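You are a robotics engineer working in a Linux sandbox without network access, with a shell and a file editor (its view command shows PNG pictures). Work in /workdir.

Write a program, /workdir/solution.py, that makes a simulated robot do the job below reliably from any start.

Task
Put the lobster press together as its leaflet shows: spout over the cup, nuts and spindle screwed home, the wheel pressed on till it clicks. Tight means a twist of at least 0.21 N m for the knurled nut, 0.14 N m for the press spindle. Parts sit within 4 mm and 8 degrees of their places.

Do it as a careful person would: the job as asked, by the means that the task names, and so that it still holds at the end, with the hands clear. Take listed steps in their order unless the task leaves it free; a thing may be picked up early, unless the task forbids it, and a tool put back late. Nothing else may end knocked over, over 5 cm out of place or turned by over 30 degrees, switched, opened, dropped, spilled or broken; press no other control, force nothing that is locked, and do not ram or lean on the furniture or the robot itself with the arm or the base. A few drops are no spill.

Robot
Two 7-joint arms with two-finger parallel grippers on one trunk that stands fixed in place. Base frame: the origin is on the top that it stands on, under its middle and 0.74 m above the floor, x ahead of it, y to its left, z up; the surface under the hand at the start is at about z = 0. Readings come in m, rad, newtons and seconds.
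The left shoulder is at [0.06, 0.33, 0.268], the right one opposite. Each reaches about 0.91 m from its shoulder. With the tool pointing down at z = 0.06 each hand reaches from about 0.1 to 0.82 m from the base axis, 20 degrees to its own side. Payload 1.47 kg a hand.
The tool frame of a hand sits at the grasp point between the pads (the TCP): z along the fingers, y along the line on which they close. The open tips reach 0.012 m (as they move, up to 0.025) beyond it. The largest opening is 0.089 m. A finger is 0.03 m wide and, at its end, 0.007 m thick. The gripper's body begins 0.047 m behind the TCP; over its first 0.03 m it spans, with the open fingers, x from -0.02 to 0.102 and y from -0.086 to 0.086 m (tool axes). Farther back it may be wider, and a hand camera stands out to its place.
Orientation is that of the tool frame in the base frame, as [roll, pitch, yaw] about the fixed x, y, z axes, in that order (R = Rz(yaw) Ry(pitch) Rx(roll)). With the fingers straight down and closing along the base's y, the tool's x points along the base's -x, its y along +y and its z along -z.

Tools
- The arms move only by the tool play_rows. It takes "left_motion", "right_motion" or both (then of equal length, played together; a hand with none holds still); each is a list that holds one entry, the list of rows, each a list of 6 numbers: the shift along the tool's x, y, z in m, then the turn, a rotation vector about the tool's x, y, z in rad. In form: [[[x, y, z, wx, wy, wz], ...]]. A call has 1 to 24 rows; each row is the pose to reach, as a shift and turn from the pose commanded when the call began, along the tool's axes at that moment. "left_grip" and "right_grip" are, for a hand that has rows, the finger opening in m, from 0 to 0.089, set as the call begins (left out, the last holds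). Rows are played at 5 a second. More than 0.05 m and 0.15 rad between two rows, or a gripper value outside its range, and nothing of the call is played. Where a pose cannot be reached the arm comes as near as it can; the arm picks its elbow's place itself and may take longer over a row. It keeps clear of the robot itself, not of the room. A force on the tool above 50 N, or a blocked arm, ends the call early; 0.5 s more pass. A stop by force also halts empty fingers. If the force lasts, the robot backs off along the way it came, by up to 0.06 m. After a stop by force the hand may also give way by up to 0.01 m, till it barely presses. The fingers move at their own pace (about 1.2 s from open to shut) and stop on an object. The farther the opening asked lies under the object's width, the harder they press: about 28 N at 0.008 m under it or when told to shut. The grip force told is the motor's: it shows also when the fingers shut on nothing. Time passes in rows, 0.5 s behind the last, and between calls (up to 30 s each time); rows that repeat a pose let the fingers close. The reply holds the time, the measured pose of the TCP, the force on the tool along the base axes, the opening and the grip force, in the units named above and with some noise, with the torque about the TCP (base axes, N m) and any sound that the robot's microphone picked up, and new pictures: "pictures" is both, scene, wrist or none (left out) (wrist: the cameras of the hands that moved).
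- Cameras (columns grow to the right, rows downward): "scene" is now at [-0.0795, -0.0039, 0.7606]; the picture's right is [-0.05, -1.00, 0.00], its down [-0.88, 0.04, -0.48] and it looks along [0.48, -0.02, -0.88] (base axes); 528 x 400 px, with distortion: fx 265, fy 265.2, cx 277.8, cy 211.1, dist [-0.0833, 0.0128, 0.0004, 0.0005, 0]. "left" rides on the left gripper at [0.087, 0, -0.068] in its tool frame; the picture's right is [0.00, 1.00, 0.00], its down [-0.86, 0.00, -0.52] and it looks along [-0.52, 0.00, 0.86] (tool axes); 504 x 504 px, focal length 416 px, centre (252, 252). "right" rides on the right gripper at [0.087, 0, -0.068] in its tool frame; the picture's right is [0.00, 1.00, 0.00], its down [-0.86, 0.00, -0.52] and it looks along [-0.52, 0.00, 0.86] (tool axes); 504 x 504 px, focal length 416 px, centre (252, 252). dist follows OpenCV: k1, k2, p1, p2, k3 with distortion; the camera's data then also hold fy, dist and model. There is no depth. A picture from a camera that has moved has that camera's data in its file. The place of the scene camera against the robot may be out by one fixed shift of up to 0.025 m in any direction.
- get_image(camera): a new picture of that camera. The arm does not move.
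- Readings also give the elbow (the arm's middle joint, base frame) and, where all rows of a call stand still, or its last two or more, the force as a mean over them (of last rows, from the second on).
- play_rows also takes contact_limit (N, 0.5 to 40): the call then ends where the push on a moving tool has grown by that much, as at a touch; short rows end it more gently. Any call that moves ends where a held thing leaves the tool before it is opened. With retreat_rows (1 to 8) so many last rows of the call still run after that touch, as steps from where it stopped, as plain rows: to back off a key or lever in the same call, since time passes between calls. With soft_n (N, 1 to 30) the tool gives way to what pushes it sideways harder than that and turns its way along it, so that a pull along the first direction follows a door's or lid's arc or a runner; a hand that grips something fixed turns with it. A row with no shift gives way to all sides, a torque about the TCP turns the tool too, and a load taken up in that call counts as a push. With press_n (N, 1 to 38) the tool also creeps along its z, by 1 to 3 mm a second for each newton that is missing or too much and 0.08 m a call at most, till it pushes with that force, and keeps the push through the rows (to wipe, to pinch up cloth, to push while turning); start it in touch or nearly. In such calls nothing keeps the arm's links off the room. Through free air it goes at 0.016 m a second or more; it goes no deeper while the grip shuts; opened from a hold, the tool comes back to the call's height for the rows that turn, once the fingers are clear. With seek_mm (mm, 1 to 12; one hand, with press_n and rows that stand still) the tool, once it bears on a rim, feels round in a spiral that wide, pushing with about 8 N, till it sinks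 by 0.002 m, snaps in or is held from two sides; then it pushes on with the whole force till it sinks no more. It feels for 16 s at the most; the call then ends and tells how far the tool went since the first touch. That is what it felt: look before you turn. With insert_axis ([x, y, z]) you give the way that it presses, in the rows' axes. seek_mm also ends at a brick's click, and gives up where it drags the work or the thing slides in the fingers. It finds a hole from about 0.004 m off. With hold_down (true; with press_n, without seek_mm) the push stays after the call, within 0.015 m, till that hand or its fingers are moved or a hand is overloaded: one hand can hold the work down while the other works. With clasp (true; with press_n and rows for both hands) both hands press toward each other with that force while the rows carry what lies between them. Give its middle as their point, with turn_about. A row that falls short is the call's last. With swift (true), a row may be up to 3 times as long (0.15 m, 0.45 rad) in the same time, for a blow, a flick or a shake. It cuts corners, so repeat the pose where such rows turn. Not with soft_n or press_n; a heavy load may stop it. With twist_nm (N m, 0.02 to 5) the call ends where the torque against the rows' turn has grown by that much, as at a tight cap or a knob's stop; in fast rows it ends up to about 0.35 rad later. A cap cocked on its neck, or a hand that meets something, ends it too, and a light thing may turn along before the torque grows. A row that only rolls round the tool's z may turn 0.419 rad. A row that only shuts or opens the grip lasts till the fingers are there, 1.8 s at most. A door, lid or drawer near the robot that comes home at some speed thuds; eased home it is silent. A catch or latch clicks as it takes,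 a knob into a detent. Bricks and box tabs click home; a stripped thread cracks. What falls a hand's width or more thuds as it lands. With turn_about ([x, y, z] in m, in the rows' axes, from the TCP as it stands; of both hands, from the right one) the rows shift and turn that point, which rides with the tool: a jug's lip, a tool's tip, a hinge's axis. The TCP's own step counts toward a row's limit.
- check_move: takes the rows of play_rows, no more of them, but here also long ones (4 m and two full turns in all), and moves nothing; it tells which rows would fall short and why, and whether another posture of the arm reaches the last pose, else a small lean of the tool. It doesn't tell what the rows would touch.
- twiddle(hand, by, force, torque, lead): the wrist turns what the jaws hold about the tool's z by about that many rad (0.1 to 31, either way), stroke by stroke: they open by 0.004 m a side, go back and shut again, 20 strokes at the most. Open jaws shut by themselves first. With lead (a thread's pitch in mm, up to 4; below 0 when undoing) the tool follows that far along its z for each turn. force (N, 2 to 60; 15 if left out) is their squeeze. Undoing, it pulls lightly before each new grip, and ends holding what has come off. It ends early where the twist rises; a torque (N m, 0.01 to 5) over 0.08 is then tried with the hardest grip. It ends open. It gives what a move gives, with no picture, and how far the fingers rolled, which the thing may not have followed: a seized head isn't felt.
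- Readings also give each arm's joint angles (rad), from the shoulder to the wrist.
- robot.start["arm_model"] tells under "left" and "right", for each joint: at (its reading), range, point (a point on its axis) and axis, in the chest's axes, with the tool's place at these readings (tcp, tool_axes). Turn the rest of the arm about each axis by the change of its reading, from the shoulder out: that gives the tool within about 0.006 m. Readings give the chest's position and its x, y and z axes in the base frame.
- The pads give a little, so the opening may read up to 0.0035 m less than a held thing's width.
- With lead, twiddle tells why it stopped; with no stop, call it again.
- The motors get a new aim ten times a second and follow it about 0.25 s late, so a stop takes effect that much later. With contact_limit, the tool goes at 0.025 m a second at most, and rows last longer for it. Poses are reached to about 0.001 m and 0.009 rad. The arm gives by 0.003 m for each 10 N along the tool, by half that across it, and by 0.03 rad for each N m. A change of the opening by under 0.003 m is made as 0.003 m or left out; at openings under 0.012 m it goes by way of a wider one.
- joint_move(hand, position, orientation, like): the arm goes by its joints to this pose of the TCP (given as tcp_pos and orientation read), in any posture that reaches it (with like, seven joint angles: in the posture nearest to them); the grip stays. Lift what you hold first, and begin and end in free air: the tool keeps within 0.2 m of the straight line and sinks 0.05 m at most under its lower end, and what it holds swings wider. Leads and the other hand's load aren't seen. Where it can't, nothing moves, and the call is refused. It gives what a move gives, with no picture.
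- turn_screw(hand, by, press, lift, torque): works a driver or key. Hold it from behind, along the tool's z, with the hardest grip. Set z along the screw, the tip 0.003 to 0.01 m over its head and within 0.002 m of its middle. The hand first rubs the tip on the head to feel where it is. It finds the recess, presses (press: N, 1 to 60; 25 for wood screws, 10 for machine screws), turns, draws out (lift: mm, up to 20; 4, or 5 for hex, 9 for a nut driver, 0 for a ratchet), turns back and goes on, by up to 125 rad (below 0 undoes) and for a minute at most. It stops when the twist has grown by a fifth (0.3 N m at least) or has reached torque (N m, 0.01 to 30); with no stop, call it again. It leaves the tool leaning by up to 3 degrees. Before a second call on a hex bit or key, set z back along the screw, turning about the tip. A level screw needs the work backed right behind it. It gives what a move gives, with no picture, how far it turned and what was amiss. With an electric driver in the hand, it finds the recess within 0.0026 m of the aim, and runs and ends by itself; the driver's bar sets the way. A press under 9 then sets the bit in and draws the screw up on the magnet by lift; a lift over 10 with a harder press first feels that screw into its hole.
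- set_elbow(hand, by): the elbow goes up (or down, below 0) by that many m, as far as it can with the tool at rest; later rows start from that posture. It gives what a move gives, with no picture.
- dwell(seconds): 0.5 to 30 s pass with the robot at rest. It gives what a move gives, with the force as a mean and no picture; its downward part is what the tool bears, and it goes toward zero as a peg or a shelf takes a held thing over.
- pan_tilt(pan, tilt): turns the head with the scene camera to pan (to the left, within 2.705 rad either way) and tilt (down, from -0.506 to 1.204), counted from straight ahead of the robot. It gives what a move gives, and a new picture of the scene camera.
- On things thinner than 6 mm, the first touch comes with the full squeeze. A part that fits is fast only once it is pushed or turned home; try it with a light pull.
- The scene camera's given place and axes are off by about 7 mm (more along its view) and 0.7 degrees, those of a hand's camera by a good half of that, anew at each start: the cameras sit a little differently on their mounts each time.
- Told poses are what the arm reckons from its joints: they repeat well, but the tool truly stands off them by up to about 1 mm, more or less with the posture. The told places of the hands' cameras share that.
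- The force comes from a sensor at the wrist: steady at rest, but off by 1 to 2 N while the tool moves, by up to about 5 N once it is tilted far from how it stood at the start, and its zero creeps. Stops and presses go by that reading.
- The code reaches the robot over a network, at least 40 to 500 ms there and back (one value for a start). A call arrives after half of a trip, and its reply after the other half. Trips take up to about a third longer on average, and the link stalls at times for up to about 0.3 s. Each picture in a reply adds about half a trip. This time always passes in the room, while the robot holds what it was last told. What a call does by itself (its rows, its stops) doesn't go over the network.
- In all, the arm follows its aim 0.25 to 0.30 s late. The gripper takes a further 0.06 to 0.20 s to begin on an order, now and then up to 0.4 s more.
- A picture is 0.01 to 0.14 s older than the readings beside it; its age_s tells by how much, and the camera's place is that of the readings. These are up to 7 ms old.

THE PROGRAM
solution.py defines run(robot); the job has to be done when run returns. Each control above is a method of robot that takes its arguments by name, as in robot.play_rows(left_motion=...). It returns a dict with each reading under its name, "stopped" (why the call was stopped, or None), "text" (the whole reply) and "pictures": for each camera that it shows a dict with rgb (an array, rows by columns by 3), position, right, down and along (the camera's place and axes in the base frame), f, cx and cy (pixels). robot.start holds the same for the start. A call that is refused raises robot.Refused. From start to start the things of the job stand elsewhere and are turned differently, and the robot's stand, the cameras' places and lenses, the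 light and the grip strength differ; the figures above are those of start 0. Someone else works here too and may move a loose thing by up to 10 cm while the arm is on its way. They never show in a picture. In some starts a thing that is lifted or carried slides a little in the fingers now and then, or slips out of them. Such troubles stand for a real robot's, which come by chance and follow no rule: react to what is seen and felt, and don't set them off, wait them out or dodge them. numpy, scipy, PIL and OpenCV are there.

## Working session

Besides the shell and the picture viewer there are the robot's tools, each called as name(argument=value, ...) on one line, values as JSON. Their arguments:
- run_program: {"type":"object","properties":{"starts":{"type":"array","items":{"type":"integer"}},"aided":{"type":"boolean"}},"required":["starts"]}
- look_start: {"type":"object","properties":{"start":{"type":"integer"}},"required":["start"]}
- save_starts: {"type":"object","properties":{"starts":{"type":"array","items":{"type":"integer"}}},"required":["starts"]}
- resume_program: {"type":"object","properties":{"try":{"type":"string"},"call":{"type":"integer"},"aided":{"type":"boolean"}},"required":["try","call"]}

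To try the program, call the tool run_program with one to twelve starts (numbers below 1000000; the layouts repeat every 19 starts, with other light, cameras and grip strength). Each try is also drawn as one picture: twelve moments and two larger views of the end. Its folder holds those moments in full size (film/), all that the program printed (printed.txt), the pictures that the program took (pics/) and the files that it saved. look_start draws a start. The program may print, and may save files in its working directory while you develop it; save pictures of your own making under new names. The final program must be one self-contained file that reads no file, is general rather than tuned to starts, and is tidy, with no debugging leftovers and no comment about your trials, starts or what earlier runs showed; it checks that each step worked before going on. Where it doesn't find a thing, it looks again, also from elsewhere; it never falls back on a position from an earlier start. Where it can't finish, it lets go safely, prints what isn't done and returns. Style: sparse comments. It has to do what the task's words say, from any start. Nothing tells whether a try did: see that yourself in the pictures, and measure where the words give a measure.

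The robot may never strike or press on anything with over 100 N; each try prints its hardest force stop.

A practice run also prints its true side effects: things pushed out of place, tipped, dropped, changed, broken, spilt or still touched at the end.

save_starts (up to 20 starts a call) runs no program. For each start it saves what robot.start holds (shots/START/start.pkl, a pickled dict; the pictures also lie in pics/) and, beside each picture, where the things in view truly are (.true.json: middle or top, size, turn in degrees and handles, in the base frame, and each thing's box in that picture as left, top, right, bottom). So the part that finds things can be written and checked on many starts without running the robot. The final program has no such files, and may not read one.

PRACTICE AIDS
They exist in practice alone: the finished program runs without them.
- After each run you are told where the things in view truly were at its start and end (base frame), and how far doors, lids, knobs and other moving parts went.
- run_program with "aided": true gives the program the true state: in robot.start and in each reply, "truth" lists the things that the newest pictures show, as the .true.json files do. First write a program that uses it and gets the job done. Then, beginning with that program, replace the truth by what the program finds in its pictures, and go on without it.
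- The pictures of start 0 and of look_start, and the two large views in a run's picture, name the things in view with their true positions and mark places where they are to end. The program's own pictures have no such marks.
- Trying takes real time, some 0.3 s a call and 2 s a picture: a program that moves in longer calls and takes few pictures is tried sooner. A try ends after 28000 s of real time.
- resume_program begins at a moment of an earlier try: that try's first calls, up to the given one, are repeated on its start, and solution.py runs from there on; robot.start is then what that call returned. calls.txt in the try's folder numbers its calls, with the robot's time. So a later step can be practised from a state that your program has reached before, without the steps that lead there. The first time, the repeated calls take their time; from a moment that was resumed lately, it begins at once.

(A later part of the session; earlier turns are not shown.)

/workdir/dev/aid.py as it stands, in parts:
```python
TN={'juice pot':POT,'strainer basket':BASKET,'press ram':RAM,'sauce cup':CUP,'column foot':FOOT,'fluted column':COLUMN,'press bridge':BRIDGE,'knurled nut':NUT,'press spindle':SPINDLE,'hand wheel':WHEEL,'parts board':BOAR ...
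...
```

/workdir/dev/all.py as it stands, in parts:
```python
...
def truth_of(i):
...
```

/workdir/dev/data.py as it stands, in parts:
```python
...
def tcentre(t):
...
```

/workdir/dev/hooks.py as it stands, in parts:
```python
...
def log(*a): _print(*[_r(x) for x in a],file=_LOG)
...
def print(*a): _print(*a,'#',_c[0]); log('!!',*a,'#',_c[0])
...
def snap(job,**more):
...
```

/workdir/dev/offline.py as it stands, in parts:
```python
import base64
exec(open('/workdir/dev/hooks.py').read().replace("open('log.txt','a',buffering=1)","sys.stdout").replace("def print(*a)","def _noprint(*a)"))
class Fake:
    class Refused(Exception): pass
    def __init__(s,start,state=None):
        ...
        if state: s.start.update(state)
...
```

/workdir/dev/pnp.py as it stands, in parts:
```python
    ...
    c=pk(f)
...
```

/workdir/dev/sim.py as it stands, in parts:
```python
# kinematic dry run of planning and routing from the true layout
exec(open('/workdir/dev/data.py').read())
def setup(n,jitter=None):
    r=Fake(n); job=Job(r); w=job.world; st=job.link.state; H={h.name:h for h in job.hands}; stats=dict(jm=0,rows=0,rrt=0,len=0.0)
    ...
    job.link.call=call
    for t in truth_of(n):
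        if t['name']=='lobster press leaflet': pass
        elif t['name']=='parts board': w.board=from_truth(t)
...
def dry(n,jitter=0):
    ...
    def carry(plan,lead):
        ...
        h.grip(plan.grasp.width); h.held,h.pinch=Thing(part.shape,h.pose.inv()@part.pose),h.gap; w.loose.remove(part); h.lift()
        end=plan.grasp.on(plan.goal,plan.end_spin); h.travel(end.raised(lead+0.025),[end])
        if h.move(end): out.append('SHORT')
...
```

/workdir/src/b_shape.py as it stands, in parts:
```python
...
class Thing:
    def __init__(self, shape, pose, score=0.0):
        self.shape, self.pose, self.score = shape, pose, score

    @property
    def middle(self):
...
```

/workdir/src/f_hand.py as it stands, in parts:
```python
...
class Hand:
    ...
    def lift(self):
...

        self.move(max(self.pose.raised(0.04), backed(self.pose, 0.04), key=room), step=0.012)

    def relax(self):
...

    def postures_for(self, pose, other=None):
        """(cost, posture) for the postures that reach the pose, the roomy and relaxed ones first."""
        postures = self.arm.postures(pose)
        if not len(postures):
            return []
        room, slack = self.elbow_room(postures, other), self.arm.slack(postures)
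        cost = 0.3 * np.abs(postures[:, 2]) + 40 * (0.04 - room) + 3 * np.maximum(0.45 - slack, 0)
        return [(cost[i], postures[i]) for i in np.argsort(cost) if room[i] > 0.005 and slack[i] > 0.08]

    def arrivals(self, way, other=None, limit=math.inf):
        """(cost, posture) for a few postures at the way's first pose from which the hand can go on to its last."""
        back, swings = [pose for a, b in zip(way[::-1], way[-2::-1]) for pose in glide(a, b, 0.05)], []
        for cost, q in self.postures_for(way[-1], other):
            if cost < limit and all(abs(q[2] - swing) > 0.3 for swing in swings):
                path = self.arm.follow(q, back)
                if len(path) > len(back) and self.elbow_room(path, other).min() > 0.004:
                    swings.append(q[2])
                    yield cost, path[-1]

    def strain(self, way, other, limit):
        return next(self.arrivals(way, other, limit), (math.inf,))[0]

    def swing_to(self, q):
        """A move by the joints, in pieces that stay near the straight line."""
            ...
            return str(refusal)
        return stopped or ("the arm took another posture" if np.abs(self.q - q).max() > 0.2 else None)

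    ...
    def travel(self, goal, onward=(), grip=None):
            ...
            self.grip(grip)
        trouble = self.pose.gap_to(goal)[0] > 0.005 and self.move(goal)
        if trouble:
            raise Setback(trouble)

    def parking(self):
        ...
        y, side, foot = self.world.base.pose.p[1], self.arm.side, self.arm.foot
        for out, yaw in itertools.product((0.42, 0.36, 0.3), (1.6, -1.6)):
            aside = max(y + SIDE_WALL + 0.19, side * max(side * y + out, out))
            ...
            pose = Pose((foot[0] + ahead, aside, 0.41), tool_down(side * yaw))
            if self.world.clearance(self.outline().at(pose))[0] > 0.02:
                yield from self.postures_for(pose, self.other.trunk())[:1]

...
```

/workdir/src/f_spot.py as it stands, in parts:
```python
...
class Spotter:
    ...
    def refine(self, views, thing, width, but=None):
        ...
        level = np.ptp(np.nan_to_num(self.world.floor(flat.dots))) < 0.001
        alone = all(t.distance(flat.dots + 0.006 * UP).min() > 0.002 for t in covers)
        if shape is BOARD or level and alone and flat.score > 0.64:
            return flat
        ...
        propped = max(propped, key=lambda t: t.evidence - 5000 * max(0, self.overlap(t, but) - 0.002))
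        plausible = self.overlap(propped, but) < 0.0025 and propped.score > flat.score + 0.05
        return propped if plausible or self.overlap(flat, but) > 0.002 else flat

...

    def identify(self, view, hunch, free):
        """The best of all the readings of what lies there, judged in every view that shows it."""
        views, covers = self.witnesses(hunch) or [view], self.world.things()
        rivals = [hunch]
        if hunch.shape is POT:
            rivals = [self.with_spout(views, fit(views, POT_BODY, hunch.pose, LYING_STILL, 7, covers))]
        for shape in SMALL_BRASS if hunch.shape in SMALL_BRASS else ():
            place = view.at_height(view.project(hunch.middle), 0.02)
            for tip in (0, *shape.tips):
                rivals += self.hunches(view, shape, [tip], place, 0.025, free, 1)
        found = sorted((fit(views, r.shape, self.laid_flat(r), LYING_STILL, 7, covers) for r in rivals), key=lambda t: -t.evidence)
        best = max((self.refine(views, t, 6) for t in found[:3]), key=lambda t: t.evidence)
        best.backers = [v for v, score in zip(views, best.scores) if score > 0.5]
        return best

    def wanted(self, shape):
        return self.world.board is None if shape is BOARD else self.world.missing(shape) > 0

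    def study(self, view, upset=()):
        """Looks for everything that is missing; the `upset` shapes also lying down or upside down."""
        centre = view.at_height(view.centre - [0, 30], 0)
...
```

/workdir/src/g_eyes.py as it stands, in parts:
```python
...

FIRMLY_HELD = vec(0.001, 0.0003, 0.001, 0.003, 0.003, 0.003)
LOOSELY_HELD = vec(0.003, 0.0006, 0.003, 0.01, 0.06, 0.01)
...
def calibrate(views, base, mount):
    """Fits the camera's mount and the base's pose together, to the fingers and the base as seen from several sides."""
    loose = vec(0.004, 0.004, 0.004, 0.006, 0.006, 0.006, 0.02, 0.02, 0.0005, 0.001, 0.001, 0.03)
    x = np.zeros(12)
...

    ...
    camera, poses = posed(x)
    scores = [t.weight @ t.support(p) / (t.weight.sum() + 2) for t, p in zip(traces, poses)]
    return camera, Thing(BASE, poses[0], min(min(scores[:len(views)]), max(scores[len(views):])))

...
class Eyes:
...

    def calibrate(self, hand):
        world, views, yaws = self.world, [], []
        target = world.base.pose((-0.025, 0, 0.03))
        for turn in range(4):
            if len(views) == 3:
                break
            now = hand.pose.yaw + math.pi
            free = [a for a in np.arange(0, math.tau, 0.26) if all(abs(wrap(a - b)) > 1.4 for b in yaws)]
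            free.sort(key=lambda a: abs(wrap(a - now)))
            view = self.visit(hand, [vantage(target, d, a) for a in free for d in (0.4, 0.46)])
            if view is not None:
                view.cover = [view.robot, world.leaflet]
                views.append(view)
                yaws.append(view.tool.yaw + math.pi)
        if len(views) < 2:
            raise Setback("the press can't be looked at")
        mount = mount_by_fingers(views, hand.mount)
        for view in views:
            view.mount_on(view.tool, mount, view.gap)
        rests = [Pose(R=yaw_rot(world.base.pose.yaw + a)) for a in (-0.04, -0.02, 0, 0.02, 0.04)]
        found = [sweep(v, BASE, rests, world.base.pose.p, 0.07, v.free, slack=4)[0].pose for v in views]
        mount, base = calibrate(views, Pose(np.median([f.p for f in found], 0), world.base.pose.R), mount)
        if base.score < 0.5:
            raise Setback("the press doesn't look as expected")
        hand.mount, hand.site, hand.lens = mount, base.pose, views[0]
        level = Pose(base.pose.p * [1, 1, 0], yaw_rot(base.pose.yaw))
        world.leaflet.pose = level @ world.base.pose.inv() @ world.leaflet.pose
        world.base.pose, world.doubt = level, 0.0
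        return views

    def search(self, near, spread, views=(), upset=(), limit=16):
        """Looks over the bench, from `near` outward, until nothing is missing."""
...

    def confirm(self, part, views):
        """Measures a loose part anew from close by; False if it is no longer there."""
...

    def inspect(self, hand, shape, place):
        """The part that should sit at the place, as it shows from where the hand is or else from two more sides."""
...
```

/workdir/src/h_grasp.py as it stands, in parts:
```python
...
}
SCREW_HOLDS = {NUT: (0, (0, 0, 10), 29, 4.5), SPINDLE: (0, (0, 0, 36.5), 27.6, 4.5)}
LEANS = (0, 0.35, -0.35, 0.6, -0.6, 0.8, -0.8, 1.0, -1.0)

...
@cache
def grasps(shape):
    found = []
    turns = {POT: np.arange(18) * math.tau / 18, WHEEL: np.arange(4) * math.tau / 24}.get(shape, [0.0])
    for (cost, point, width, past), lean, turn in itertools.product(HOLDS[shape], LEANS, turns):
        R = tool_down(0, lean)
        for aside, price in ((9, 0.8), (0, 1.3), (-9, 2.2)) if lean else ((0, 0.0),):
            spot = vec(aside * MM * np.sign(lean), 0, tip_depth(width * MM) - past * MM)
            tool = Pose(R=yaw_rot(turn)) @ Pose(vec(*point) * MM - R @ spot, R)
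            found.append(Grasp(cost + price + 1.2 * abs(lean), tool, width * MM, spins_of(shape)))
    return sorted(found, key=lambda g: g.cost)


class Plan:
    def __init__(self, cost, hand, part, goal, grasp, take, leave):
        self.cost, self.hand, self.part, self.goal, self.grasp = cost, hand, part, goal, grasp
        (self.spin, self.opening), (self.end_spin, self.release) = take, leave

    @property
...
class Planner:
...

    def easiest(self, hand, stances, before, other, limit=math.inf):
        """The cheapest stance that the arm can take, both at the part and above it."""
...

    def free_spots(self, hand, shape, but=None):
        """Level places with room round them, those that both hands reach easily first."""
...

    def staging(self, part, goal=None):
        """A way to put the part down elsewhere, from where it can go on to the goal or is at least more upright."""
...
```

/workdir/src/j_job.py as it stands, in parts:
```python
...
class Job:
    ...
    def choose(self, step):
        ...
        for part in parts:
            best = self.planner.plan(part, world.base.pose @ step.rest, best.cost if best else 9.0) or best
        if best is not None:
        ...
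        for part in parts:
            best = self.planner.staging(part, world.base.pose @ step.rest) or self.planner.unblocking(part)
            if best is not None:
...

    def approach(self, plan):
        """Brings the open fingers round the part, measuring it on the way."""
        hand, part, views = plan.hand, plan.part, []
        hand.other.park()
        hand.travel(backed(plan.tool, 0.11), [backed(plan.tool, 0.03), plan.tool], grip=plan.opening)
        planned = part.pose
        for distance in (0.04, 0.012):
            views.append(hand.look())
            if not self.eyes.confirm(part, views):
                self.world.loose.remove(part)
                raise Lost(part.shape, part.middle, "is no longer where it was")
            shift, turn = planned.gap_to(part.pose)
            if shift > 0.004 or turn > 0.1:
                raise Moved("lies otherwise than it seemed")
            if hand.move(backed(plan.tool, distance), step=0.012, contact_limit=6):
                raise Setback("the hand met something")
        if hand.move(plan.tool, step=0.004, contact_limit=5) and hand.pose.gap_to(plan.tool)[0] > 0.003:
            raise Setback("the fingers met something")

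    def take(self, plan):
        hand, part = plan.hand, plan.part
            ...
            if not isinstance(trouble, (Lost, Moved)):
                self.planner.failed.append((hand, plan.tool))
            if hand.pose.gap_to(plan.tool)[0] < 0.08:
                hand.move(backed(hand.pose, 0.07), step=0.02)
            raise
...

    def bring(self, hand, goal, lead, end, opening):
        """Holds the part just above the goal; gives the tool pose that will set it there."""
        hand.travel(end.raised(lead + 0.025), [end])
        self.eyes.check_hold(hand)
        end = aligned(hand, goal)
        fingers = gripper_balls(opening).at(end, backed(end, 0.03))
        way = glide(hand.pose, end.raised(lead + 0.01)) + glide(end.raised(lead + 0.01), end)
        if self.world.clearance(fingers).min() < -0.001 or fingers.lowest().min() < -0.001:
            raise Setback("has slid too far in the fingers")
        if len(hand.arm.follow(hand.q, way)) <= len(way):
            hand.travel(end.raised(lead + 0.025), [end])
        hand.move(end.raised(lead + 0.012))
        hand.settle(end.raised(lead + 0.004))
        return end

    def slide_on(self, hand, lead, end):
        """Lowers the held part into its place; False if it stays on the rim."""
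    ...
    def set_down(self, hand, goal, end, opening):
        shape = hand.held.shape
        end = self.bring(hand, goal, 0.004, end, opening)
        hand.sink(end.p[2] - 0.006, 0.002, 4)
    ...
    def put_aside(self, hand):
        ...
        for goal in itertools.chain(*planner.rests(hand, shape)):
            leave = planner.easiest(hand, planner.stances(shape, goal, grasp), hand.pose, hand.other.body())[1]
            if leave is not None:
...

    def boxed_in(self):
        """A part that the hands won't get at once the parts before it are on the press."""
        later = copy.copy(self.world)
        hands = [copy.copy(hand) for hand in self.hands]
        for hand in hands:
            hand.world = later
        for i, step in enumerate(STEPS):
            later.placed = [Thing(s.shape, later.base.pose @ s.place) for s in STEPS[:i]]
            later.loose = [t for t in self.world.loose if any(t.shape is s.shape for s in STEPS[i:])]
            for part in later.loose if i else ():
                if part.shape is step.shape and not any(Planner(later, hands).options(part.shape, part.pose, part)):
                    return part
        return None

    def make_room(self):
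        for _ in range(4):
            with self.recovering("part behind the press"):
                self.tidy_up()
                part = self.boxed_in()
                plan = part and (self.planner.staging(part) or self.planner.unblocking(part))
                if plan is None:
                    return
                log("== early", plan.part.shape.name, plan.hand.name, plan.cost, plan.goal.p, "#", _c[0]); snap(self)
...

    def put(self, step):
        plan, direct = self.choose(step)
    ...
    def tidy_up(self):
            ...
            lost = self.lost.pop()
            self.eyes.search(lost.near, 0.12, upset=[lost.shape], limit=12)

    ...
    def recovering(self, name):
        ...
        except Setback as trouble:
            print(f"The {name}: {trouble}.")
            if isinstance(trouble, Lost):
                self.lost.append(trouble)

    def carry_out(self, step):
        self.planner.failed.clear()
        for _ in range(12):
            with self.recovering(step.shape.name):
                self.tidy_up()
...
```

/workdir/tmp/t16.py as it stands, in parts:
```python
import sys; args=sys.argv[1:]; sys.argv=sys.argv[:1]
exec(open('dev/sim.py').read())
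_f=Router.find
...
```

```bash
cd /workdir && python - <<'E'
def sub(f,a,b,n=1):
    s=open(f).read(); assert s.count(a)>=1,(f,a); open(f,'w').write(s.replace(a,b) if n==0 else s.replace(a,b,n))
def between(f,a,b,new):
    s=open(f).read(); i=s.index(a); j=s.index(b,i) if b else len(s); open(f,'w').write(s[:i]+new+s[j:])
F='src/f_hand.py'
sub(F,'''        return stopped or ("the arm took another posture" if np.abs(self.q - q).max() > 0.2 else None)''',
'''        astray = norm(np.diff(self.arm.balls(np.array([q, self.q])), axis=0)).max() > 0.05
        return stopped or ("the arm took another posture" if astray else None)''')
between(F,'    def postures_for(','    def swing_to(','''    def postures_for(self, pose, other=None):
        """(cost, posture) for the postures that reach the pose, the roomy and relaxed ones first."""
        postures = self.arm.postures(pose)
        if not len(postures):
            return []
        room, slack = self.elbow_room(postures, other), self.arm.slack(postures)
        cost = 0.3 * np.abs(postures[:, 2]) + 40 * (0.04 - room) + 3 * np.maximum(0.45 - slack, 0)
        return [(cost[i], postures[i]) for i in np.argsort(cost) if room[i] > 0 and slack[i] > 0.05]

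    def arrivals(self, way, other=None, limit=math.inf, spare=0.0):
        """(cost, posture) for a few postures at the way's first pose from which the hand can go on to its last."""
        back, swings = [pose for a, b in zip(way[::-1], way[-2::-1]) for pose in glide(a, b, 0.05)], []
        for cost, q in self.postures_for(way[-1], other):
            if cost < limit and all(abs(q[2] - swing) > 0.3 for swing in swings):
                path = self.arm.follow(q, back)
                if len(path) > len(back) and min(self.elbow_room(path, other).min(), self.arm.slack(path).min() / 15) > spare:
                    swings.append(q[2])
                    yield cost, path[-1]

    def strain(self, way, other, limit):
        return next(self.arrivals(way, other, limit, 0.006), (math.inf,))[0]

''')
sub(F,'''        trouble = self.pose.gap_to(goal)[0] > 0.005 and self.move(goal)
''','''        trouble = self.move(goal)
''')
between(F,'        for out, yaw in itertools.product((0.42, 0.36, 0.3)','            if self.world.clearance(self.outline().at(pose))','''        for (out, reach), yaw in itertools.product(((0.42, 0.42), (0.42, 0.34), (0.33, 0.38), (0.27, 0.32)), (1.6, -1.6)):
            aside = max(y + SIDE_WALL + 0.19, side * max(side * y + out, out))
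            ahead = math.sqrt(max(reach ** 2 - (aside - foot[1]) ** 2, 0.2 ** 2))
            pose = Pose((foot[0] + ahead, aside, 0.41), tool_down(side * yaw))
''')
sub(F,'''        self.move(max(self.pose.raised(0.04), backed(self.pose, 0.04), key=room), step=0.012)
''','''        self.move(max(self.pose.raised(0.04), backed(self.pose, 0.04), key=room), step=0.012)
''')

G='src/g_eyes.py'
sub(G,'FIRMLY_HELD = vec(0.001, 0.0003, 0.001, 0.003, 0.003, 0.003)','FIRMLY_HELD = vec(0.0005, 0.0003, 0.002, 0.003, 0.003, 0.003)')
sub(G,'''    scores = [t.weight @ t.support(p) / (t.weight.sum() + 2) for t, p in zip(traces, poses)]
    return camera, Thing(BASE, poses[0], min(min(scores[:len(views)]), max(scores[len(views):])))''',
'''    scores = np.array([t.weight @ t.support(p) / (t.weight.sum() + 2) for t, p in zip(traces, poses)])
    return camera, poses[0], np.minimum(scores[:len(views)], scores[len(views):].max())''')
sub(G,'''    """Fits the camera's mount and the base's pose together, to the fingers and the base as seen from several sides."""''',
'''    """Fits the camera's mount and the base's pose together, to the fingers and the base as seen from several sides.
    Also tells how well each view agrees."""''')
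between(G,'    def calibrate(self, hand):','    def search(','''    def calibrate(self, hand):
        """Measures the hand's camera and the base in three views, replacing any view that disagrees."""
        world, views, scores = self.world, [], [0.0]
        target, rough = world.base.pose((-0.025, 0, 0.03)), world.base.pose
        rests = [Pose(R=yaw_rot(rough.yaw + a)) for a in (-0.04, -0.02, 0, 0.02, 0.04)]
        for _ in range(6):
            if len(views) == 3:
                views.pop(np.argmin(scores))
            free = [a for a in np.arange(0, math.tau, 0.26) if all(abs(wrap(a - v.tool.yaw)) > 1.4 for v in views)]
            free.sort(key=lambda a: abs(wrap(a - hand.pose.yaw)))
            views += filter(None, [self.visit(hand, [vantage(target, d, a + math.pi) for a in free for d in (0.4, 0.46)])])
            if len(views) < 2:
                continue
            mount = mount_by_fingers(views, hand.mount)
            for view in views:
                view.mount_on(view.tool, mount, view.gap)
                view.cover = [view.robot, world.leaflet]
            found = [sweep(v, BASE, rests, rough.p, 0.07, v.free, slack=4)[0].pose.p for v in views]
            mount, site, scores = calibrate(views, Pose(np.median(found, 0), rough.R), mount)
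            log("  calibrate", hand.name, scores, site.p)
            if len(views) == 3 and min(scores) > 0.72:
                break
        if np.median(scores) < 0.55:
            raise Setback("the press doesn't look as expected")
        hand.mount, hand.site, hand.lens = mount, site, views[0]
        level = Pose(site.p * [1, 1, 0], yaw_rot(site.yaw))
        world.leaflet.pose = level @ rough.inv() @ world.leaflet.pose
        world.base.pose, world.doubt = level, 0.0
        return views

''')
between(G,'    def confirm(','    def inspect(','''    def confirm(self, part, view):
        """Measures a loose part anew from close by; False if it is no longer there."""
        spotter, shape, views = Spotter(self.world), part.shape, [*part.close_views[-3:], view]
        starts = [part]
        if len(views) == 1:
            rest = part.pose.shifted(-part.middle * [1, 1, 0])
            starts += sweep(view, shape, [rest], part.middle, 0.025, view.free, slack=3, count=1)
        found = max((spotter.refine(views, t, 6 if len(views) == 1 else 3, part) for t in starts), key=lambda t: t.evidence)
        if shape is POT:
            found = spotter.refine(views, spotter.with_spout(views, found), 3, part)
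        log("   confirm", (found.middle - part.middle) * 1000, found.score, found.scores, found.tilt, found.seen, view.n)
        if min(found.score, found.scores[-1] + 0.05) < 0.48 or not coloured_right(view, found):
            return False
        part.pose, part.close_views = found.pose, views
        return True

    def check_hold(self, hand):
        """Measures how the held part sits between the pads: it may have sunk, or also turned."""
        view, shape, tool = hand.look(), hand.held.shape, hand.pose
        expected, pinch, plumb = tool @ hand.held.pose, tool((0, 0, 0.017)), swing(tool.axis, -UP) @ tool.R
        sunk = max((fit([view], shape, expected.raised(-dz), FIRMLY_HELD, 3, frame=plumb, about=pinch)
                    for dz in (0, 0.003, 0.006)), key=lambda t: t.evidence)
        shifts = np.stack(np.meshgrid(np.arange(-14, 15), [0], np.arange(-14, 23)), -1).reshape(-1, 3) * MM @ tool.R.T
        hunches = []
        for tip in np.arange(-10, 11) * 0.03 if sunk.score < 0.58 else ():
            pose = expected.turned(rot(tip * tool.R[:, 1]), pinch)
            score = scan(view, view.votes(3) * view.free, pose, [x[::2] for x in shape.edges(pose.local(view.pose.p))], shifts)
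            hunches.append(Thing(shape, pose.shifted(shifts[score.argmax()]), score.max()))
        starts = [sunk, *sorted(hunches, key=lambda t: -t.score)[:4]]
        slid = max((fit([view], shape, t.pose, LOOSELY_HELD, 5, frame=tool.R, about=pinch) for t in starts),
                   key=lambda t: t.evidence)
        for f in (sunk, slid):
            d = tool.inv() @ f.pose
            log("   inhand", (d(shape.middle) - hand.held.middle) * 1000, rotvec(d.R @ hand.held.pose.R.T) * 1000, f.score, f.evidence, view.n)
        found = slid if slid.score > max(sunk.score + 0.07, 0.55) and slid.evidence > sunk.evidence else sunk
        hand.held.pose = tool.inv() @ found.pose

''')
sub('src/b_shape.py','self.shape, self.pose, self.score = shape, pose, score\n','self.shape, self.pose, self.score = shape, pose, score\n        self.close_views = []\n')

S='src/f_spot.py'
sub(S,'''        alone = all(t.distance(flat.dots + 0.006 * UP).min() > 0.002 for t in covers)
''','''        alone = shape is COLUMN and flat.tilt < 0.1 or all(t.distance(flat.dots + 0.006 * UP).min() > 0.002 for t in covers)
''')
sub(S,'propped.score > flat.score + 0.05\n','propped.score > flat.score + 0.05 and propped.evidence > flat.evidence\n')
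between(S,'    def identify(','    def wanted(','''    def identify(self, view, hunch, free):
        """The best of all the readings of what lies there, judged in every view that shows it."""
        def merit(thing):
            return thing.evidence + 0.25 * abs(thing.evidence) * (thing.tilt < 0.7 and thing.shape not in SMALL_BRASS)

        views, covers = self.witnesses(hunch) or [view], self.world.things()
        rivals, place = [hunch], view.at_height(view.project(hunch.middle), 0.02)
        for shape in SMALL_BRASS if hunch.shape in SMALL_BRASS else ():
            for tip in (0, *shape.tips):
                rivals += self.hunches(view, shape, [tip], place, 0.025, free, 1)
        if hunch.tilt > 0.7 and hunch.shape not in SMALL_BRASS:
            rivals += self.hunches(view, hunch.shape, [0], hunch.middle, 0.035, free, 1)
        if hunch.shape is POT:
            rivals = [self.with_spout(views, fit(views, POT_BODY, r.pose, LYING_STILL, 7, covers)) for r in rivals]
        found = sorted((fit(views, r.shape, self.laid_flat(r), LYING_STILL, 7, covers) for r in rivals), key=merit)
        best = max((self.refine(views, t, 6) for t in found[-3:]), key=merit)
        best.backers = [v for v, score in zip(views, best.scores) if score > 0.5]
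        return best

''')

H='src/h_grasp.py'
sub(H,'''SCREW_HOLDS =''','''BOTTOM_HOLDS = {CUP: (0, (0, 0, 10), 41, 9), BASKET: (0, (0, 0, 9), 82, 7), RAM: (0, (0, 0, 3.5), 72.6, 5),
                NUT: (0, (0, 0, 9), 29, 6.5), SPINDLE: (0, (0, 0, 35.5), 27.6, 4.5)}
SCREW_HOLDS =''')
between(H,'@cache\ndef grasps','class Plan:','''@cache
def grasps(shape):
    """The ways to hold a part. Those from the bottom serve to lay it on its side if it is upside down."""
    turns = {POT: np.arange(18) * math.tau / 18, WHEEL: np.arange(4) * math.tau / 24}.get(shape, [0.0])
    holds, found = [(hold, lean, 0.0) for hold in HOLDS[shape] for lean in LEANS], []
    if shape in BOTTOM_HOLDS:
        holds += [(BOTTOM_HOLDS[shape], lean, math.pi) for lean in LEANS[5:]]
    for ((cost, point, width, past), lean, flip), turn in itertools.product(holds, turns):
        R = tool_down(0, lean + flip)
        for aside, price in ((9, 0.8), (0, 1.3), (-9, 2.2)) if lean else ((0, 0.0),):
            spot = vec(aside * MM * np.sign(lean), 0, tip_depth(width * MM) - past * MM)
            tool = Pose(R=yaw_rot(turn)) @ Pose(vec(*point) * MM - R @ spot, R)
            found.append(Grasp(cost + price + 1.2 * abs(lean), tool, width * MM, spins_of(shape)))
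    return sorted(found, key=lambda g: g.cost)


''')
between(H,'    def easiest(','    def free_spots(','''    def finger_room(self, tool, opening, but=None):
        balls = gripper_balls(opening).at(tool, backed(tool, 0.015), backed(tool, 0.03))
        return min(self.world.clearance(balls, but).min(), balls.lowest().min())

    def easiest(self, hand, stances, before, other, limit=math.inf, lead=None):
        """The cheapest stance that the arm can come to: along the fingers or, given a lead, from straight above."""
        def extra(tool):
            repeats = sum(h is hand and t.gap_to(tool)[0] < 0.025 and t.gap_to(tool)[1] < 0.6 for h, t in self.failed)
            return 0.06 * before.gap_to(tool)[1] + 2 * repeats

        best = limit, None
        for cost, tool, spin, opening in sorted(((c + extra(t), t, *rest) for c, t, *rest in stances), key=lambda s: s[0]):
            if cost >= best[0] - 0.15:
                break
            if 0.13 < norm((tool.p - 0.25 * tool.axis - hand.arm.foot)[:2]) < 0.8:
                way = [backed(tool, 0.11), backed(tool, 0.03)] if lead is None else [tool.raised(lead + HOVER)]
                strain = hand.strain([*way, tool], other, best[0] - cost)
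                if cost + strain < best[0]:
                    best = cost + strain, (spin, opening)
        return best

    def options(self, shape, pose, but=None, tightness=math.inf):
        """The grasps, each with a hand, by which a part can be held in this pose."""
        bodies = {hand: hand.other.parked_body() for hand in self.hands}
        for grasp in grasps(shape):
            stances = [s for s in self.stances(shape, pose, grasp, but) if s[0] < tightness]
            stances = stances[::2 if len(stances) > 8 else 1]
            yield from ((grasp, hand) for hand in bodies if self.easiest(hand, stances, hand.pose, bodies[hand], 3.5)[1])

    def plan(self, part, goal, lead, limit=9.0, among=None, but=None):
        """The best way to take the part and leave it at the goal, or None."""
        best, but = None, but or part
        bodies = {hand: hand.other.parked_body() for hand in self.hands}
        for grasp in grasps(part.shape):
            hands = [hand for hand in self.hands if grasp.cost < limit and (among is None or (grasp, hand) in among)]
            leaves = hands and self.stances(part.shape, goal, grasp, but)
            takes = leaves and self.stances(part.shape, part.pose, grasp, but)
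            for hand in hands if takes else ():
                reach = norm((part.pose.p - hand.arm.foot)[:2])
                cost = grasp.cost + 0.15 * hand.parked + 2.5 * max(0.0, reach - 0.45)
                taking, take = self.easiest(hand, takes, hand.pose, bodies[hand], limit - cost - min(t[0] for t in leaves))
                if take is not None:
                    tool = grasp.on(part.pose, take[0])
                    leaving, leave = self.easiest(hand, leaves, tool, bodies[hand], limit - cost - taking, lead)
                    if leave is not None:
                        limit = cost + taking + leaving
                        best = Plan(limit, hand, part, goal, grasp, take, leave)
        return best

''')
between(H,'    def staging(',None,'''    def staging(self, part, goal=None, lead=0.0):
        """A way to put the part down elsewhere, from where it can go on to the goal or is at least more upright."""
        shape = part.shape
        here = list(self.options(shape, part.pose, part))
        there = goal and here and list(self.options(shape, goal, part))
        hands = list(dict.fromkeys(hand for _, hand in here))
        for rests in zip(*(self.rests(hand, shape, part) for hand in hands)):
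            plans = filter(None, (self.plan(part, rest, 0.0, among=here) for rest in itertools.chain(*zip(*rests))))
            for plan in sorted(itertools.islice(plans, 5), key=lambda p: p.cost):
                staged = Thing(shape, plan.goal)
                if goal is None or staged.tilt < part.tilt - 0.4 or self.plan(staged, goal, lead, among=there, but=part):
                    return plan
        return None

    def imagining(self, loose, placed):
        """A planner for the bench as it would be with these parts."""
        world, hands = copy.copy(self.world), [copy.copy(hand) for hand in self.hands]
        world.loose, world.placed = loose, placed
        for hand in hands:
            hand.world = world
        return Planner(world, hands)

    def unblocking(self, part):
        """A way to take off a loose neighbour that keeps the fingers from the part."""
        others = sorted((t for t in self.world.loose if t is not part), key=lambda t: t.distance(part.dots).min())
        near = [t for t in others[:4] if t.distance(part.dots).min() < 0.1]
        for some in [[t] for t in near] + [near]:
            cleared = self.imagining([t for t in others if t not in some], self.world.placed)
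            plan = any(cleared.options(part.shape, part.pose)) and next(filter(None, map(self.staging, some)), None)
            if plan:
                return plan
        return None
''')
sub(H,'LEANS = (0,','HOVER = 0.029\nLEANS = (0,')

J='src/j_job.py'
sub(J,'world.base.pose @ step.rest, best.cost if best else 9.0)','world.base.pose @ step.rest, step.lead, best.cost if best else 9.0)')
sub(J,'self.planner.staging(part, world.base.pose @ step.rest)','self.planner.staging(part, world.base.pose @ step.rest, step.lead)')
between(J,'    def approach(','    def take(','''    def approach(self, plan):
        """Brings the open fingers round the part, measuring it on the way."""
        hand, part, planned = plan.hand, plan.part, plan.tool
        hand.other.park()
        hand.travel(backed(planned, 0.11), [backed(planned, 0.03), planned], grip=plan.opening)
        for distance in (0.04, 0.012):
            if not self.eyes.confirm(part, hand.look()):
                self.world.loose.remove(part)
                raise Lost(part.shape, part.middle, "is no longer where it was")
            shift, turn = planned.gap_to(plan.tool)
            if shift > 0.012 or turn > 0.2 or self.planner.finger_room(plan.tool, plan.opening, part) < 0:
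                raise Moved("lies otherwise than it seemed")
            if hand.move(backed(plan.tool, distance), step=0.012, contact_limit=6):
                raise Setback("the hand met something")
        if hand.move(plan.tool, step=0.004, contact_limit=5) and hand.pose.gap_to(plan.tool)[0] > 0.003:
            raise Setback("the fingers met something")

''')
sub(J,'''                self.planner.failed.append((hand, plan.tool))
''','''                self.planner.failed.append((hand, plan.tool))
                part.close_views = []
''')
between(J,'    def bring(','    def slide_on(','''    def bring(self, hand, goal, lead, end, opening):
        """Holds the part just above the goal; gives the tool pose that will set it there."""
        hand.travel(end.raised(lead + HOVER), [end])
        self.eyes.check_hold(hand)
        end = aligned(hand, goal)
        if self.planner.finger_room(end, opening) < -0.001:
            raise Setback("has slid too far in the fingers")
        way = glide(hand.pose, end.raised(lead + 0.01)) + glide(end.raised(lead + 0.01), end)
        if len(hand.arm.follow(hand.q, way)) <= len(way):
            hand.travel(end.raised(lead + HOVER), [end])
        hand.move(end.raised(lead + 0.012))
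        hand.settle(end.raised(lead + 0.004))
        return end

''')
sub(J,'end = self.bring(hand, goal, 0.004, end, opening)','end = self.bring(hand, goal, 0.0, end, opening)')
sub(J,'hand.pose, hand.other.body())[1]','hand.pose, hand.other.body(), lead=0.0)[1]')
between(J,'    def boxed_in(','    def put(','''    def boxed_in(self):
        """The parts that the hands will hardly get at once the parts before them are on the press."""
        for i, step in enumerate(STEPS):
            placed = [Thing(s.shape, self.world.base.pose @ s.place) for s in STEPS[:i]]
            loose = [t for t in self.world.loose if any(t.shape is s.shape for s in STEPS[i:])]
            for part in loose:
                near = part.shape is step.shape and placed and self.world.base.distance(part.middle[None])[0] < 0.16
                if near and not any(self.planner.imagining(loose, placed).options(part.shape, part.pose, part, 1.1)):
                    yield part

    def make_room(self):
        for _ in range(6):
            with self.recovering("part beside the press"):
                self.tidy_up()
                plans = (self.planner.staging(part) or self.planner.unblocking(part) for part in self.boxed_in())
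                plan = next(filter(None, plans), None)
                if plan is None:
                    return
                log("== early", plan.part.shape.name, plan.hand.name, plan.cost, plan.goal.p, "#", _c[0]); snap(self)
                self.shift(plan)

''')
sub(J,'''            print(f"The {name}: {trouble}.")
            if isinstance(trouble, Lost):
                self.lost.append(trouble)
''','''            if isinstance(trouble, Lost):
                name = trouble.shape.name
                self.lost.append(trouble)
            print(f"The {name}: {trouble}.")
''')
sub(J,'''            self.eyes.search(lost.near, 0.12, upset=[lost.shape], limit=12)''','''            self.eyes.search(lost.near, 0.12, upset=[lost.shape], limit=12)''')
sub(J,'for _ in range(12):\n            with','for _ in range(14):\n            with')
sub('dev/sim.py','end.raised(lead+0.025)','end.raised(lead+HOVER)'); sub('dev/sim.py','0.004','0.0',0)
E
cat >> dev/hooks.py <<'E'
_look3=Hand.look
def _look4(self):
    before=self.pose; v=_look3(self); s,t=before.gap_to(self.pose)
    if s>0.0003 or t>0.002: log('  unsteady',v.n,s*1000,t*1000)
    return v
Hand.look=_look4
E
python - <<'E'
s=open('/workdir/dev/sim.py').read()
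s=s.replace('''def setup(n,jitter=None):''','''def first_snap(n):
    for d in sorted(glob.glob('/workdir/runs/0[2-9]*_start*'),reverse=True):
        f=sorted(glob.glob(d+'/s[0-9]*.pkl'))
        if int(d.split('start')[1])%19==n%19 and f and len(pk(f[0])['loose'])==13: return pk(f[0])
def setup(n,jitter=None):''')
s=s.replace('''    for t in truth_of(n):
''','''    d=first_snap(n)
    if d:
        S={s.name:s for s in [*KIT,BASE,BOARD,LEAFLET]}; T=lambda t:t and Thing(S[t[0]],Pose(*t[1]))
        w.base,w.board,w.leaflet,w.loose=T(d['base']),T(d['board']),T(d['leaflet']),[T(t) for t in d['loose']]
    for t in () if d else truth_of(n):
''')
open('/workdir/dev/sim.py','w').write(s)
E
(python dev/sim.py 2 12 15 8 > tmp/o1.txt 2>&1 &  python dev/sim.py 9 13 1 4 > tmp/o2.txt 2>&1; wait); cat tmp/o1.txt tmp/o2.txt | sed 's/ <rrt 0\.[0-9]s [0-9]>//g'
```

```text
2 0 cup l2.3 l0.6; pot l0.3; bask r1.1; ram l0.4; foot l3.4 l0.8; foot r0.6 STAGE foot r3.2 l0.6 15s; colu r0.2; colu r0.2; brid r2.5 l0.6; nut r0.1; FAIL nut can't be grasped where it seems to be 34 128 17.6 cpu 53
12 0 cup l2.6 l0.6 6s; pot r1.0; bask l0.6; ram l2.1 l0.6; foot r3.4 l0.8 7s; foot r5.0 l0.6 SHORT; colu r0.4; colu r0.5; brid r3.3 l0.6; nut l1.3; nut r2.5 l0.6 6s; spin r0.2; whee r0.2; 44 163 21.0 cpu 41
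15 0 cup l0.5; pot l0.2; bask l0.4; ram l2.1 l0.6; foot l3.2 l0.8; foot r3.5 l0.6; colu r0.2; colu r0.2; brid r1.8; nut r0.4; nut r0.4; spin l0.6; whee r0.3; 41 164 19.5 cpu 28
8 0 [early column l0.2] cup l2.7 l0.6 8s; pot l0.8; bask l0.7; ram l1.9 l0.6; foot l3.2 l0.6; foot l3.6 l0.6; colu r0.3; colu l0.3; brid r4.0 l0.8; nut r0.5; nut l0.9 <rrt 2.2s 5>; spin l4.9 l2.3 STAGE <rrt 1.2s 3> spin l2.8 l0.8 14s; whee r0.5; 52 185 26.3 cpu 58
9 0 [early foot l5.1] cup r1.8; pot l0.4; bask r1.6; ram l1.4; foot l3.5 l0.6; foot l3.6 l0.6; colu r0.3; colu r0.2; brid l2.3 l0.3; nut l1.0; nut r3.2 l0.3; spin r2.3 l0.8 7s; whee r0.2; 49 175 25.8 cpu 45
13 0 cup l1.0; pot l0.5; bask l2.3; ram r0.4; foot r3.2 l0.6; foot r3.8 l0.6; colu r0.4; colu r0.2; brid l1.0 <rrt 1.4s 5>; nut l0.0; nut l3.1 l0.6; spin l3.1 l0.3; whee r0.3; 44 162 20.7 cpu 41
1 0 cup l1.0; pot l0.7; bask l0.4; ram l1.2; foot l3.3 l0.6; foot l3.4 l0.6; colu r0.3; colu r0.2; brid l2.3 l0.6; nut l0.9; FAIL nut can't be grasped where it seems to be 30 119 13.6 cpu 47
4 0 cup l2.5 l0.6 6s; pot l0.5; bask l0.4; ram l0.2; foot r3.3 l0.6; foot r3.7 l0.8; colu r0.2; colu r0.2; brid l1.1; nut r1.0; nut r2.9 l0.3; spin r0.3; whee r0.2; 39 162 18.0 cpu 35
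```

```bash
cd /workdir && cat > tmp/t20.py <<'E'
import sys; args=sys.argv[1:]; sys.argv=sys.argv[:1]
exec(open('dev/sim.py').read())
for n in map(int,args):
    job,_=setup(n); w=job.world; print(n,'base',w.base.pose.p.round(3),'board',w.base.pose.local(w.board.pose.p).round(3))
    for t in w.loose: print('  ',t.shape.name,(w.base.pose.local(t.middle)*1000).round(),round(math.degrees(t.tilt)))
    for p in job.boxed_in(): print('boxed',p.shape.name,w.base.pose.local(p.middle).round(3),len(list(job.planner.options(p.shape,p.pose,p))))
E
python tmp/t20.py 1 2 8; grep -h "search views" runs/021_start8/log.txt | head -2 | cut -c1-900
```

```text
1 base [0.387 0.104 0.   ] board [-0.02  -0.263 -0.001]
   ram [-165.   65.   49.] 0
   column [  60. -183.   58.] 0
   foot [-161.  -31.    9.] 0
   foot [-173. -193.    9.] 0
   cup [-243.  -93.   14.] 0
   nut [ -59. -144.   12.] 150
   column [  60. -243.   57.] 0
   bridge [-195. -347.    9.] 0
   nut [ -29. -297.   20.] 0
   basket [-42. 395.  41.] 0
   pot [-18. 249.  33.] 0
   spindle [ 143. -369.   12.] 74
   wheel [ -18. -453.   13.] 0
2 base [ 0.386 -0.196  0.   ] board [-0.02  -0.262  0.   ]
   pot [ 34. 214.  33.] 0
   ram [-168.  152.   50.] 0
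   column [  60. -182.   58.] 0
   foot [-198.   29.   10.] 0
   nut [ 84. -67.  13.] 0
   foot [  82. -125.   10.] 0
   column [  60. -243.   58.] 0
   spindle [-198. -186.   29.] 0
   bridge [-203. -294.   13.] 6
   nut [ -74. -416.   12.] 0
   cup [-287.  227.   15.] 0
   wheel [  97. -341.   21.] 13
   basket [-101.  432.   41.] 0
boxed nut [ 0.084 -0.067  0.013] 0
boxed nut [ 0.084 -0.067  0.013] 0
8 base [ 0.335  0.105 -0.   ] board [-0.021 -0.263 -0.002]
   pot [ 12. 171.  33.] 0
   column [  60. -183.   57.] 0
   spindle [-148.  -30.   41.] 175
   foot [ -16. -125.    8.] 0
   nut [-205.  -55.   11.] 0
   cup [-210.  110.   14.] 0
   foot [-215. -199.    8.] 0
   column [  59. -243.   57.] 0
   bridge [-172. -356.    8.] 0
   wheel [  57. -338.   20.] 0
   nut [ -58. -433.   12.] 0
   basket [ 16. 331.  40.] 0
   ram [-118.  294.   49.] 0
boxed foot [-0.016 -0.125  0.008] 0
boxed foot [-0.016 -0.125  0.008] 0
  search views 7 9 cpu 45.332 t 94.9 [('pot', [347.0, 276.4, 32.6], 0.0, 0.607), ('column', [395.2, -77.6, 56.6], 0.001, 0.722), ('spindle', [187.2, 74.7, 41.0], 3.058, 0.563), ('foot', [319.8, -20.2, 8.0], 0.0, 0.795), ('nut', [130.8, 49.7, 11.5], 0.0, 0.802), ('cup', [124.8, 214.5, 14.2], 0.0, 0.685), ('foot', [120.7, -94.3, 8.2], 0.0, 0.787), ('column', [394.8, -137.5, 57.0], 0.0, 0.639), ('bridge', [163.7, -251.3, 8.3], 0.001, 0.771), ('wheel', [392.9, -232.7, 20.2], 0.0, 0.606), ('nut', [278.0, -327.8, 11.8], 0.0, 0.769), ('basket', [351.1, 436.3, 39.8], 0.001, 0.733), ('ram', [217.6, 398.7, 49.0], 0.001, 0.721)] missing []
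  search views 18 20 cpu 3.827 t 215.9 [('cup', [187.2, 280.4, 16.3], 3.039, 0.603)] missing []
```

```bash
cd /workdir && grep -n -A14 "== nut" runs/021_start1/log.txt | grep -E "==|confirm|!!|search" | cut -c1-220; grep -B3 -A14 "== nut" runs/021_start2/log.txt | grep -E "==|confirm|!!|search" | cut -c1-220; grep "!!" runs/021_start[12]/log.txt
```

```text
105:== nut left cost 0.927 lean 0.0 True # 231
106-   confirm [-0.7, -1.3, 0.5] 0.722 0.0 1.0 51
107-   confirm [-0.0027, -0.0538, -0.1406] 0.717 0.001 1.0 52
119-!! The nut: can't be grasped where it seems to be. # 266
121:== nut left cost 2.113 lean 0.6 True # 272
122-   confirm [0.1, -0.9, 2.9] 0.832 0.573 1.0 59
123-   confirm [0.2, 0.6, -1.7] 0.667 0.57 1.0 60
135-== spindle right cost 2.44 lean 1.0 True # 305
== nut right cost 0.078 lean 0.0 True # 273
   confirm [-0.0812, 0.5499, 0.2991] 0.782 0.0 1.0 57
   confirm [0.2466, 0.1549, 0.2991] 0.717 0.0 1.0 58
!! The nut: can't be grasped where it seems to be. # 307
  search views 64 65 cpu 2.422 t 884.9 [('nut', [469.9, -263.0, 12.2], 0.0, 0.827)] missing []
!! The nut: can't be grasped where it seems to be. # 315
  search views 66 67 cpu 2.448 t 896.7 [('nut', [469.8, -263.0, 12.3], 0.0, 0.763)] missing []
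== nut right cost 5.181 lean 0.35 True # 319
   confirm [-0.2482, 0.6587, 0.0442] 0.827 0.0 1.0 68
   confirm [0.1263, -0.1296, 0.6367] 0.734 0.0 1.0 69
== spindle right cost 2.151 lean 0.6 True # 349
runs/021_start1/log.txt:!! The ram: is no longer where it was. # 97
runs/021_start1/log.txt:!! The bridge: no clear way for the arm. # 208
runs/021_start1/log.txt:!! The bridge: no clear way for the arm. # 210
runs/021_start1/log.txt:!! The nut: can't be grasped where it seems to be. # 266
runs/021_start1/log.txt:!! The press is put together. # 369
runs/021_start2/log.txt:!! The cup: no clear way for the arm. # 69
runs/021_start2/log.txt:!! The foot: no clear way for the arm. # 170
runs/021_start2/log.txt:!! The nut: can't be grasped where it seems to be. # 307
runs/021_start2/log.txt:!! The nut: can't be grasped where it seems to be. # 311
runs/021_start2/log.txt:!! The nut: can't be grasped where it seems to be. # 315
runs/021_start2/log.txt:!! The press is put together. # 410
```

```bash
cd /workdir && cat tmp/t6.py; cat tmp/t8.py; cat dev/viz.py | head -50
```

```text
exec(open('dev/data.py').read())
def report(f,truth):
    m=f.middle if f.shape is not POT else f.pose((0,0,.033))
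    near=min(truth,key=lambda t:norm(tcentre(t)-m)+((TN[t['name']] is BOARD)!=(f.shape is BOARD))); d=tcentre(near)-m
    ok=TN[near['name']] is f.shape and norm(d)<0.004 and abs(math.degrees(f.tilt)-near['tilt'])<4
    return f"{f.shape.name} {f.score:.2f}"+('' if ok else f" BAD tilt {math.degrees(f.tilt):.0f}/{near['tilt']} {(d*1000).round(1)} {near['name']}")
for run in SURVEYS[int(sys.argv[1])::2]:
    job,views,truth=dataset(run); w=job.world; sp=Spotter(w); t0=time.process_time(); print('==',run)
    sp.views=views[:6]
    for k,v in enumerate(views):
        if k>=6: sp.views.append(v)
        sp.study(v)
        if k==5: print('   after cal: suspects',[report(s,truth) for s in sp.suspects],'missing',[s.name for s in KIT if w.missing(s)])
    print('  ',[report(t,truth) for t in [w.board]+w.loose])
    print('   missing',[s.name for s in KIT if w.missing(s)],[report(s,truth) for s in sp.suspects],time.process_time()-t0)
exec(open('dev/data.py').read())
for run in SURVEYS[int(sys.argv[1])::2]:
    job,views,truth=dataset(run); w=job.world; sp=Spotter(w); print('==',run)
    pf=f'tmp/w_{run}.pkl'
    if not os.path.exists(pf):
        sp.views=views[:6]
        for k,v in enumerate(views):
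            if k>=6: sp.views.append(v)
            sp.study(v)
        pickle.dump([(t.shape.name,t.pose.p,t.pose.R) for t in [w.board]+w.loose],open(pf,'wb'))
    S={s.name:s for s in [*KIT,BOARD]}; w.board,*w.loose=[Thing(S[n],Pose(p,R)) for n,p,R in pk(pf)]
    for h in job.hands: h.parked=False
    out=''
    for step in STEPS:
        t0=time.process_time()
        try: plan,direct=job.choose(step)
        except Setback as e: out+=f'{step.shape.name} FAIL {e} {time.process_time()-t0:.0f}s; '; w.placed.append(Thing(step.shape,w.base.pose@step.place)); continue
        out+=f"{step.shape.name} {plan.hand.name[0]} {plan.cost:.1f}"+(f" l{angle(plan.grasp.tool.axis,-UP):.2f}" if angle(plan.grasp.tool.axis,-UP)>0.01 else '')+('' if direct else ' STAGE')+f' {time.process_time()-t0:.0f}s; '
        w.loose.remove(plan.part); w.placed.append(Thing(step.shape,w.base.pose@step.place))
    print(out)
import pickle,time,sys,json,glob,os
def load(files):
    for f in files: exec(open('/workdir/src/'+f).read(),globals())
def pk(f): return pickle.load(open(f,'rb'))
def view_of(f,hand,mount=None):
    c=pk(f); s=c['state']
    tool=Pose(s[hand+'_tcp_pos'],Rotation.from_euler('xyz',s[hand+'_orientation']).as_matrix())
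    mount=mount or tool.inv()@told_pose(c); v=View(c,tool@mount); v.mount_on(tool,mount,s[hand+'_finger_gap']); v.told=told_pose(c); v.cover=[]; v.truth=c.get('truth'); return v
def overlay(v,things,sc=2,crop=None,size=400,mask=False,gamma=0.8):
    if crop is not None:
        uv=v.project(crop.pose(crop.shape.skin)); c=(uv.min(0)+uv.max(0))/2; half=min(np.ptp(uv,axis=0).max()*0.6+6,252)
        sc=size/2/half; M=np.array([[-sc,0,size/2+sc*c[0]],[0,-sc,size/2+sc*c[1]]]); dim=(size,size)
    else:
        h,w=v.rgb.shape[:2]; dim=(int(w*sc),int(h*sc))
        M=np.array([[-sc,0,dim[0]-sc/2],[0,-sc,dim[1]-sc/2]]) if v.tool is not None else np.array([[sc,0,0],[0,sc,0.]])
    src=(255*(v.rgb[:,:,::-1]/255.)**gamma).astype(np.uint8)
    if mask: src[v.free==0]=src[v.free==0]//2+np.array([80,0,0],np.uint8)
    im=cv2.warpAffine(src,M,dim,flags=cv2.INTER_CUBIC)
    for t in things:
        tr=Trace(v,t.shape,t.pose,3)
        if not len(tr.uv): continue
        s=tr.support(t.pose); U=tr.uv@M[:,:2].T+M[:,2]
        for p,q in zip(U,s): cv2.circle(im,(int(p[0]*16),int(p[1]*16)),14,(0,255,0) if q>0.4 else (0,0,255),-1,cv2.LINE_AA,4)
        cv2.putText(im,f'{t.shape.name} {t.score:.2f}',(3,14) if crop is not None else tuple(U.min(0).astype(int)),0,0.45,(255,255,0),1)
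    return im
def montage(ims,ncol,name='tmp/a.png'):
    ims=list(ims); H=max(i.shape[0] for i in ims); W=max(i.shape[1] for i in ims)
    ims=[cv2.copyMakeBorder(i,0,H-i.shape[0],0,W-i.shape[1],0) for i in ims]
    while len(ims)%ncol: ims.append(ims[0]*0)
    cv2.imwrite('/workdir/'+name,np.vstack([np.hstack(ims[i:i+ncol]) for i in range(0,len(ims),ncol)]))
```

```bash
cd /workdir && cat > dev/resurvey.py <<'E'
# replays the survey of runs: resurvey.py run...
exec(open('/workdir/dev/data.py').read())
def report(f,truth):
    m=f.middle if f.shape is not POT else f.pose((0,0,.033))
    near=min(truth,key=lambda t:norm(tcentre(t)-m)+((TN[t['name']] is BOARD)!=(f.shape is BOARD))); d=tcentre(near)-m
    ok=TN[near['name']] is f.shape and norm(d)<0.0045 and abs(math.degrees(f.tilt)-near['tilt'])<5
    return '' if ok and f.score>0.62 else f"{f.shape.name} {f.score:.2f}"+('; ' if ok else f" BAD tilt {math.degrees(f.tilt):.0f}/{near['tilt']} {(d*1000).round(1)} {near['name']}; ")
def survey_of(run):
    d='/workdir/runs/'+run; first=int(sorted(glob.glob(d+'/s[0-9]*.pkl'))[0][-7:-4]); n=int(run.split('start')[1])
    job,more=offline(d+f'/s{first:03d}.pkl',n%19); views=[]; truth={}; H={h.name:h for h in job.hands}
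    for f in sorted(glob.glob(d+'/v*.pkl')):
        c=pk(f); h=H[c['hand']]
        if c['call']>first: break
        job.link.state.update(c['state']); v=View(c,h.pose@h.mount); v.mount_on(h.pose,h.mount,h.gap); v.n=int(f[-7:-4]); v.robot=h.other.body()+h.trunk(); views.append(v)
        for t in c.get('truth') or []:
            if t['name'] in TN: truth[(t['name'],tuple(t['centre']))]=t
    job.world.loose=[]; job.world.board=None
    return job,views,list(truth.values())
def replay(run):
    job,views,truth=survey_of(run); w=job.world; sp=Spotter(w); t0=time.process_time(); sp.views=views[:6]
    for k,v in enumerate(views):
        if k>=6: sp.views.append(v)
        sp.study(v)
    print(run,len(views),''.join(report(t,truth) for t in [w.board]+w.loose),'missing',[s.name for s in KIT if w.missing(s)],[report(s,truth) or s.shape.name for s in sp.suspects],f'{time.process_time()-t0:.0f}s',flush=True)
    return job,views,truth,sp
for run in sys.argv[1:]: replay(run)
E
(python dev/resurvey.py 021_start1 021_start2 021_start4 021_start9 021_start12 023_start5 > tmp/o1.txt 2>&1 &  python dev/resurvey.py 021_start8 021_start13 021_start15 021_start16 023_start12 023_start16 > tmp/o2.txt 2>&1; wait); cat tmp/o1.txt tmp/o2.txt
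```

```text
021_start1 10 nut 0.65 BAD tilt 150/33 [-0.1  3.8  5.8] knurled nut;  missing [] [] 64s
021_start2 10  missing [] [] 49s
021_start4 10 pot 0.62; column 0.62; wheel 0.58;  missing [] [] 33s
021_start9 10 column 0.56;  missing [] [] 39s
021_start12 9  missing [] [] 47s
023_start5 10 column 0.61;  missing [] [] 43s
021_start8 9 pot 0.61; spindle 0.56 BAD tilt 175/0 [  0.8  -0.7 -12. ] press spindle; wheel 0.61;  missing [] [] 55s
021_start13 13 wheel 0.60;  missing [] [] 50s
021_start15 11 bridge 0.59; nut 0.60; column 0.56;  missing [] [] 71s
021_start16 10  missing [] [] 43s
023_start12 9  missing [] [] 43s
023_start16 10 pot 0.60; column 0.60; cup 0.62;  missing [] [] 38s
```

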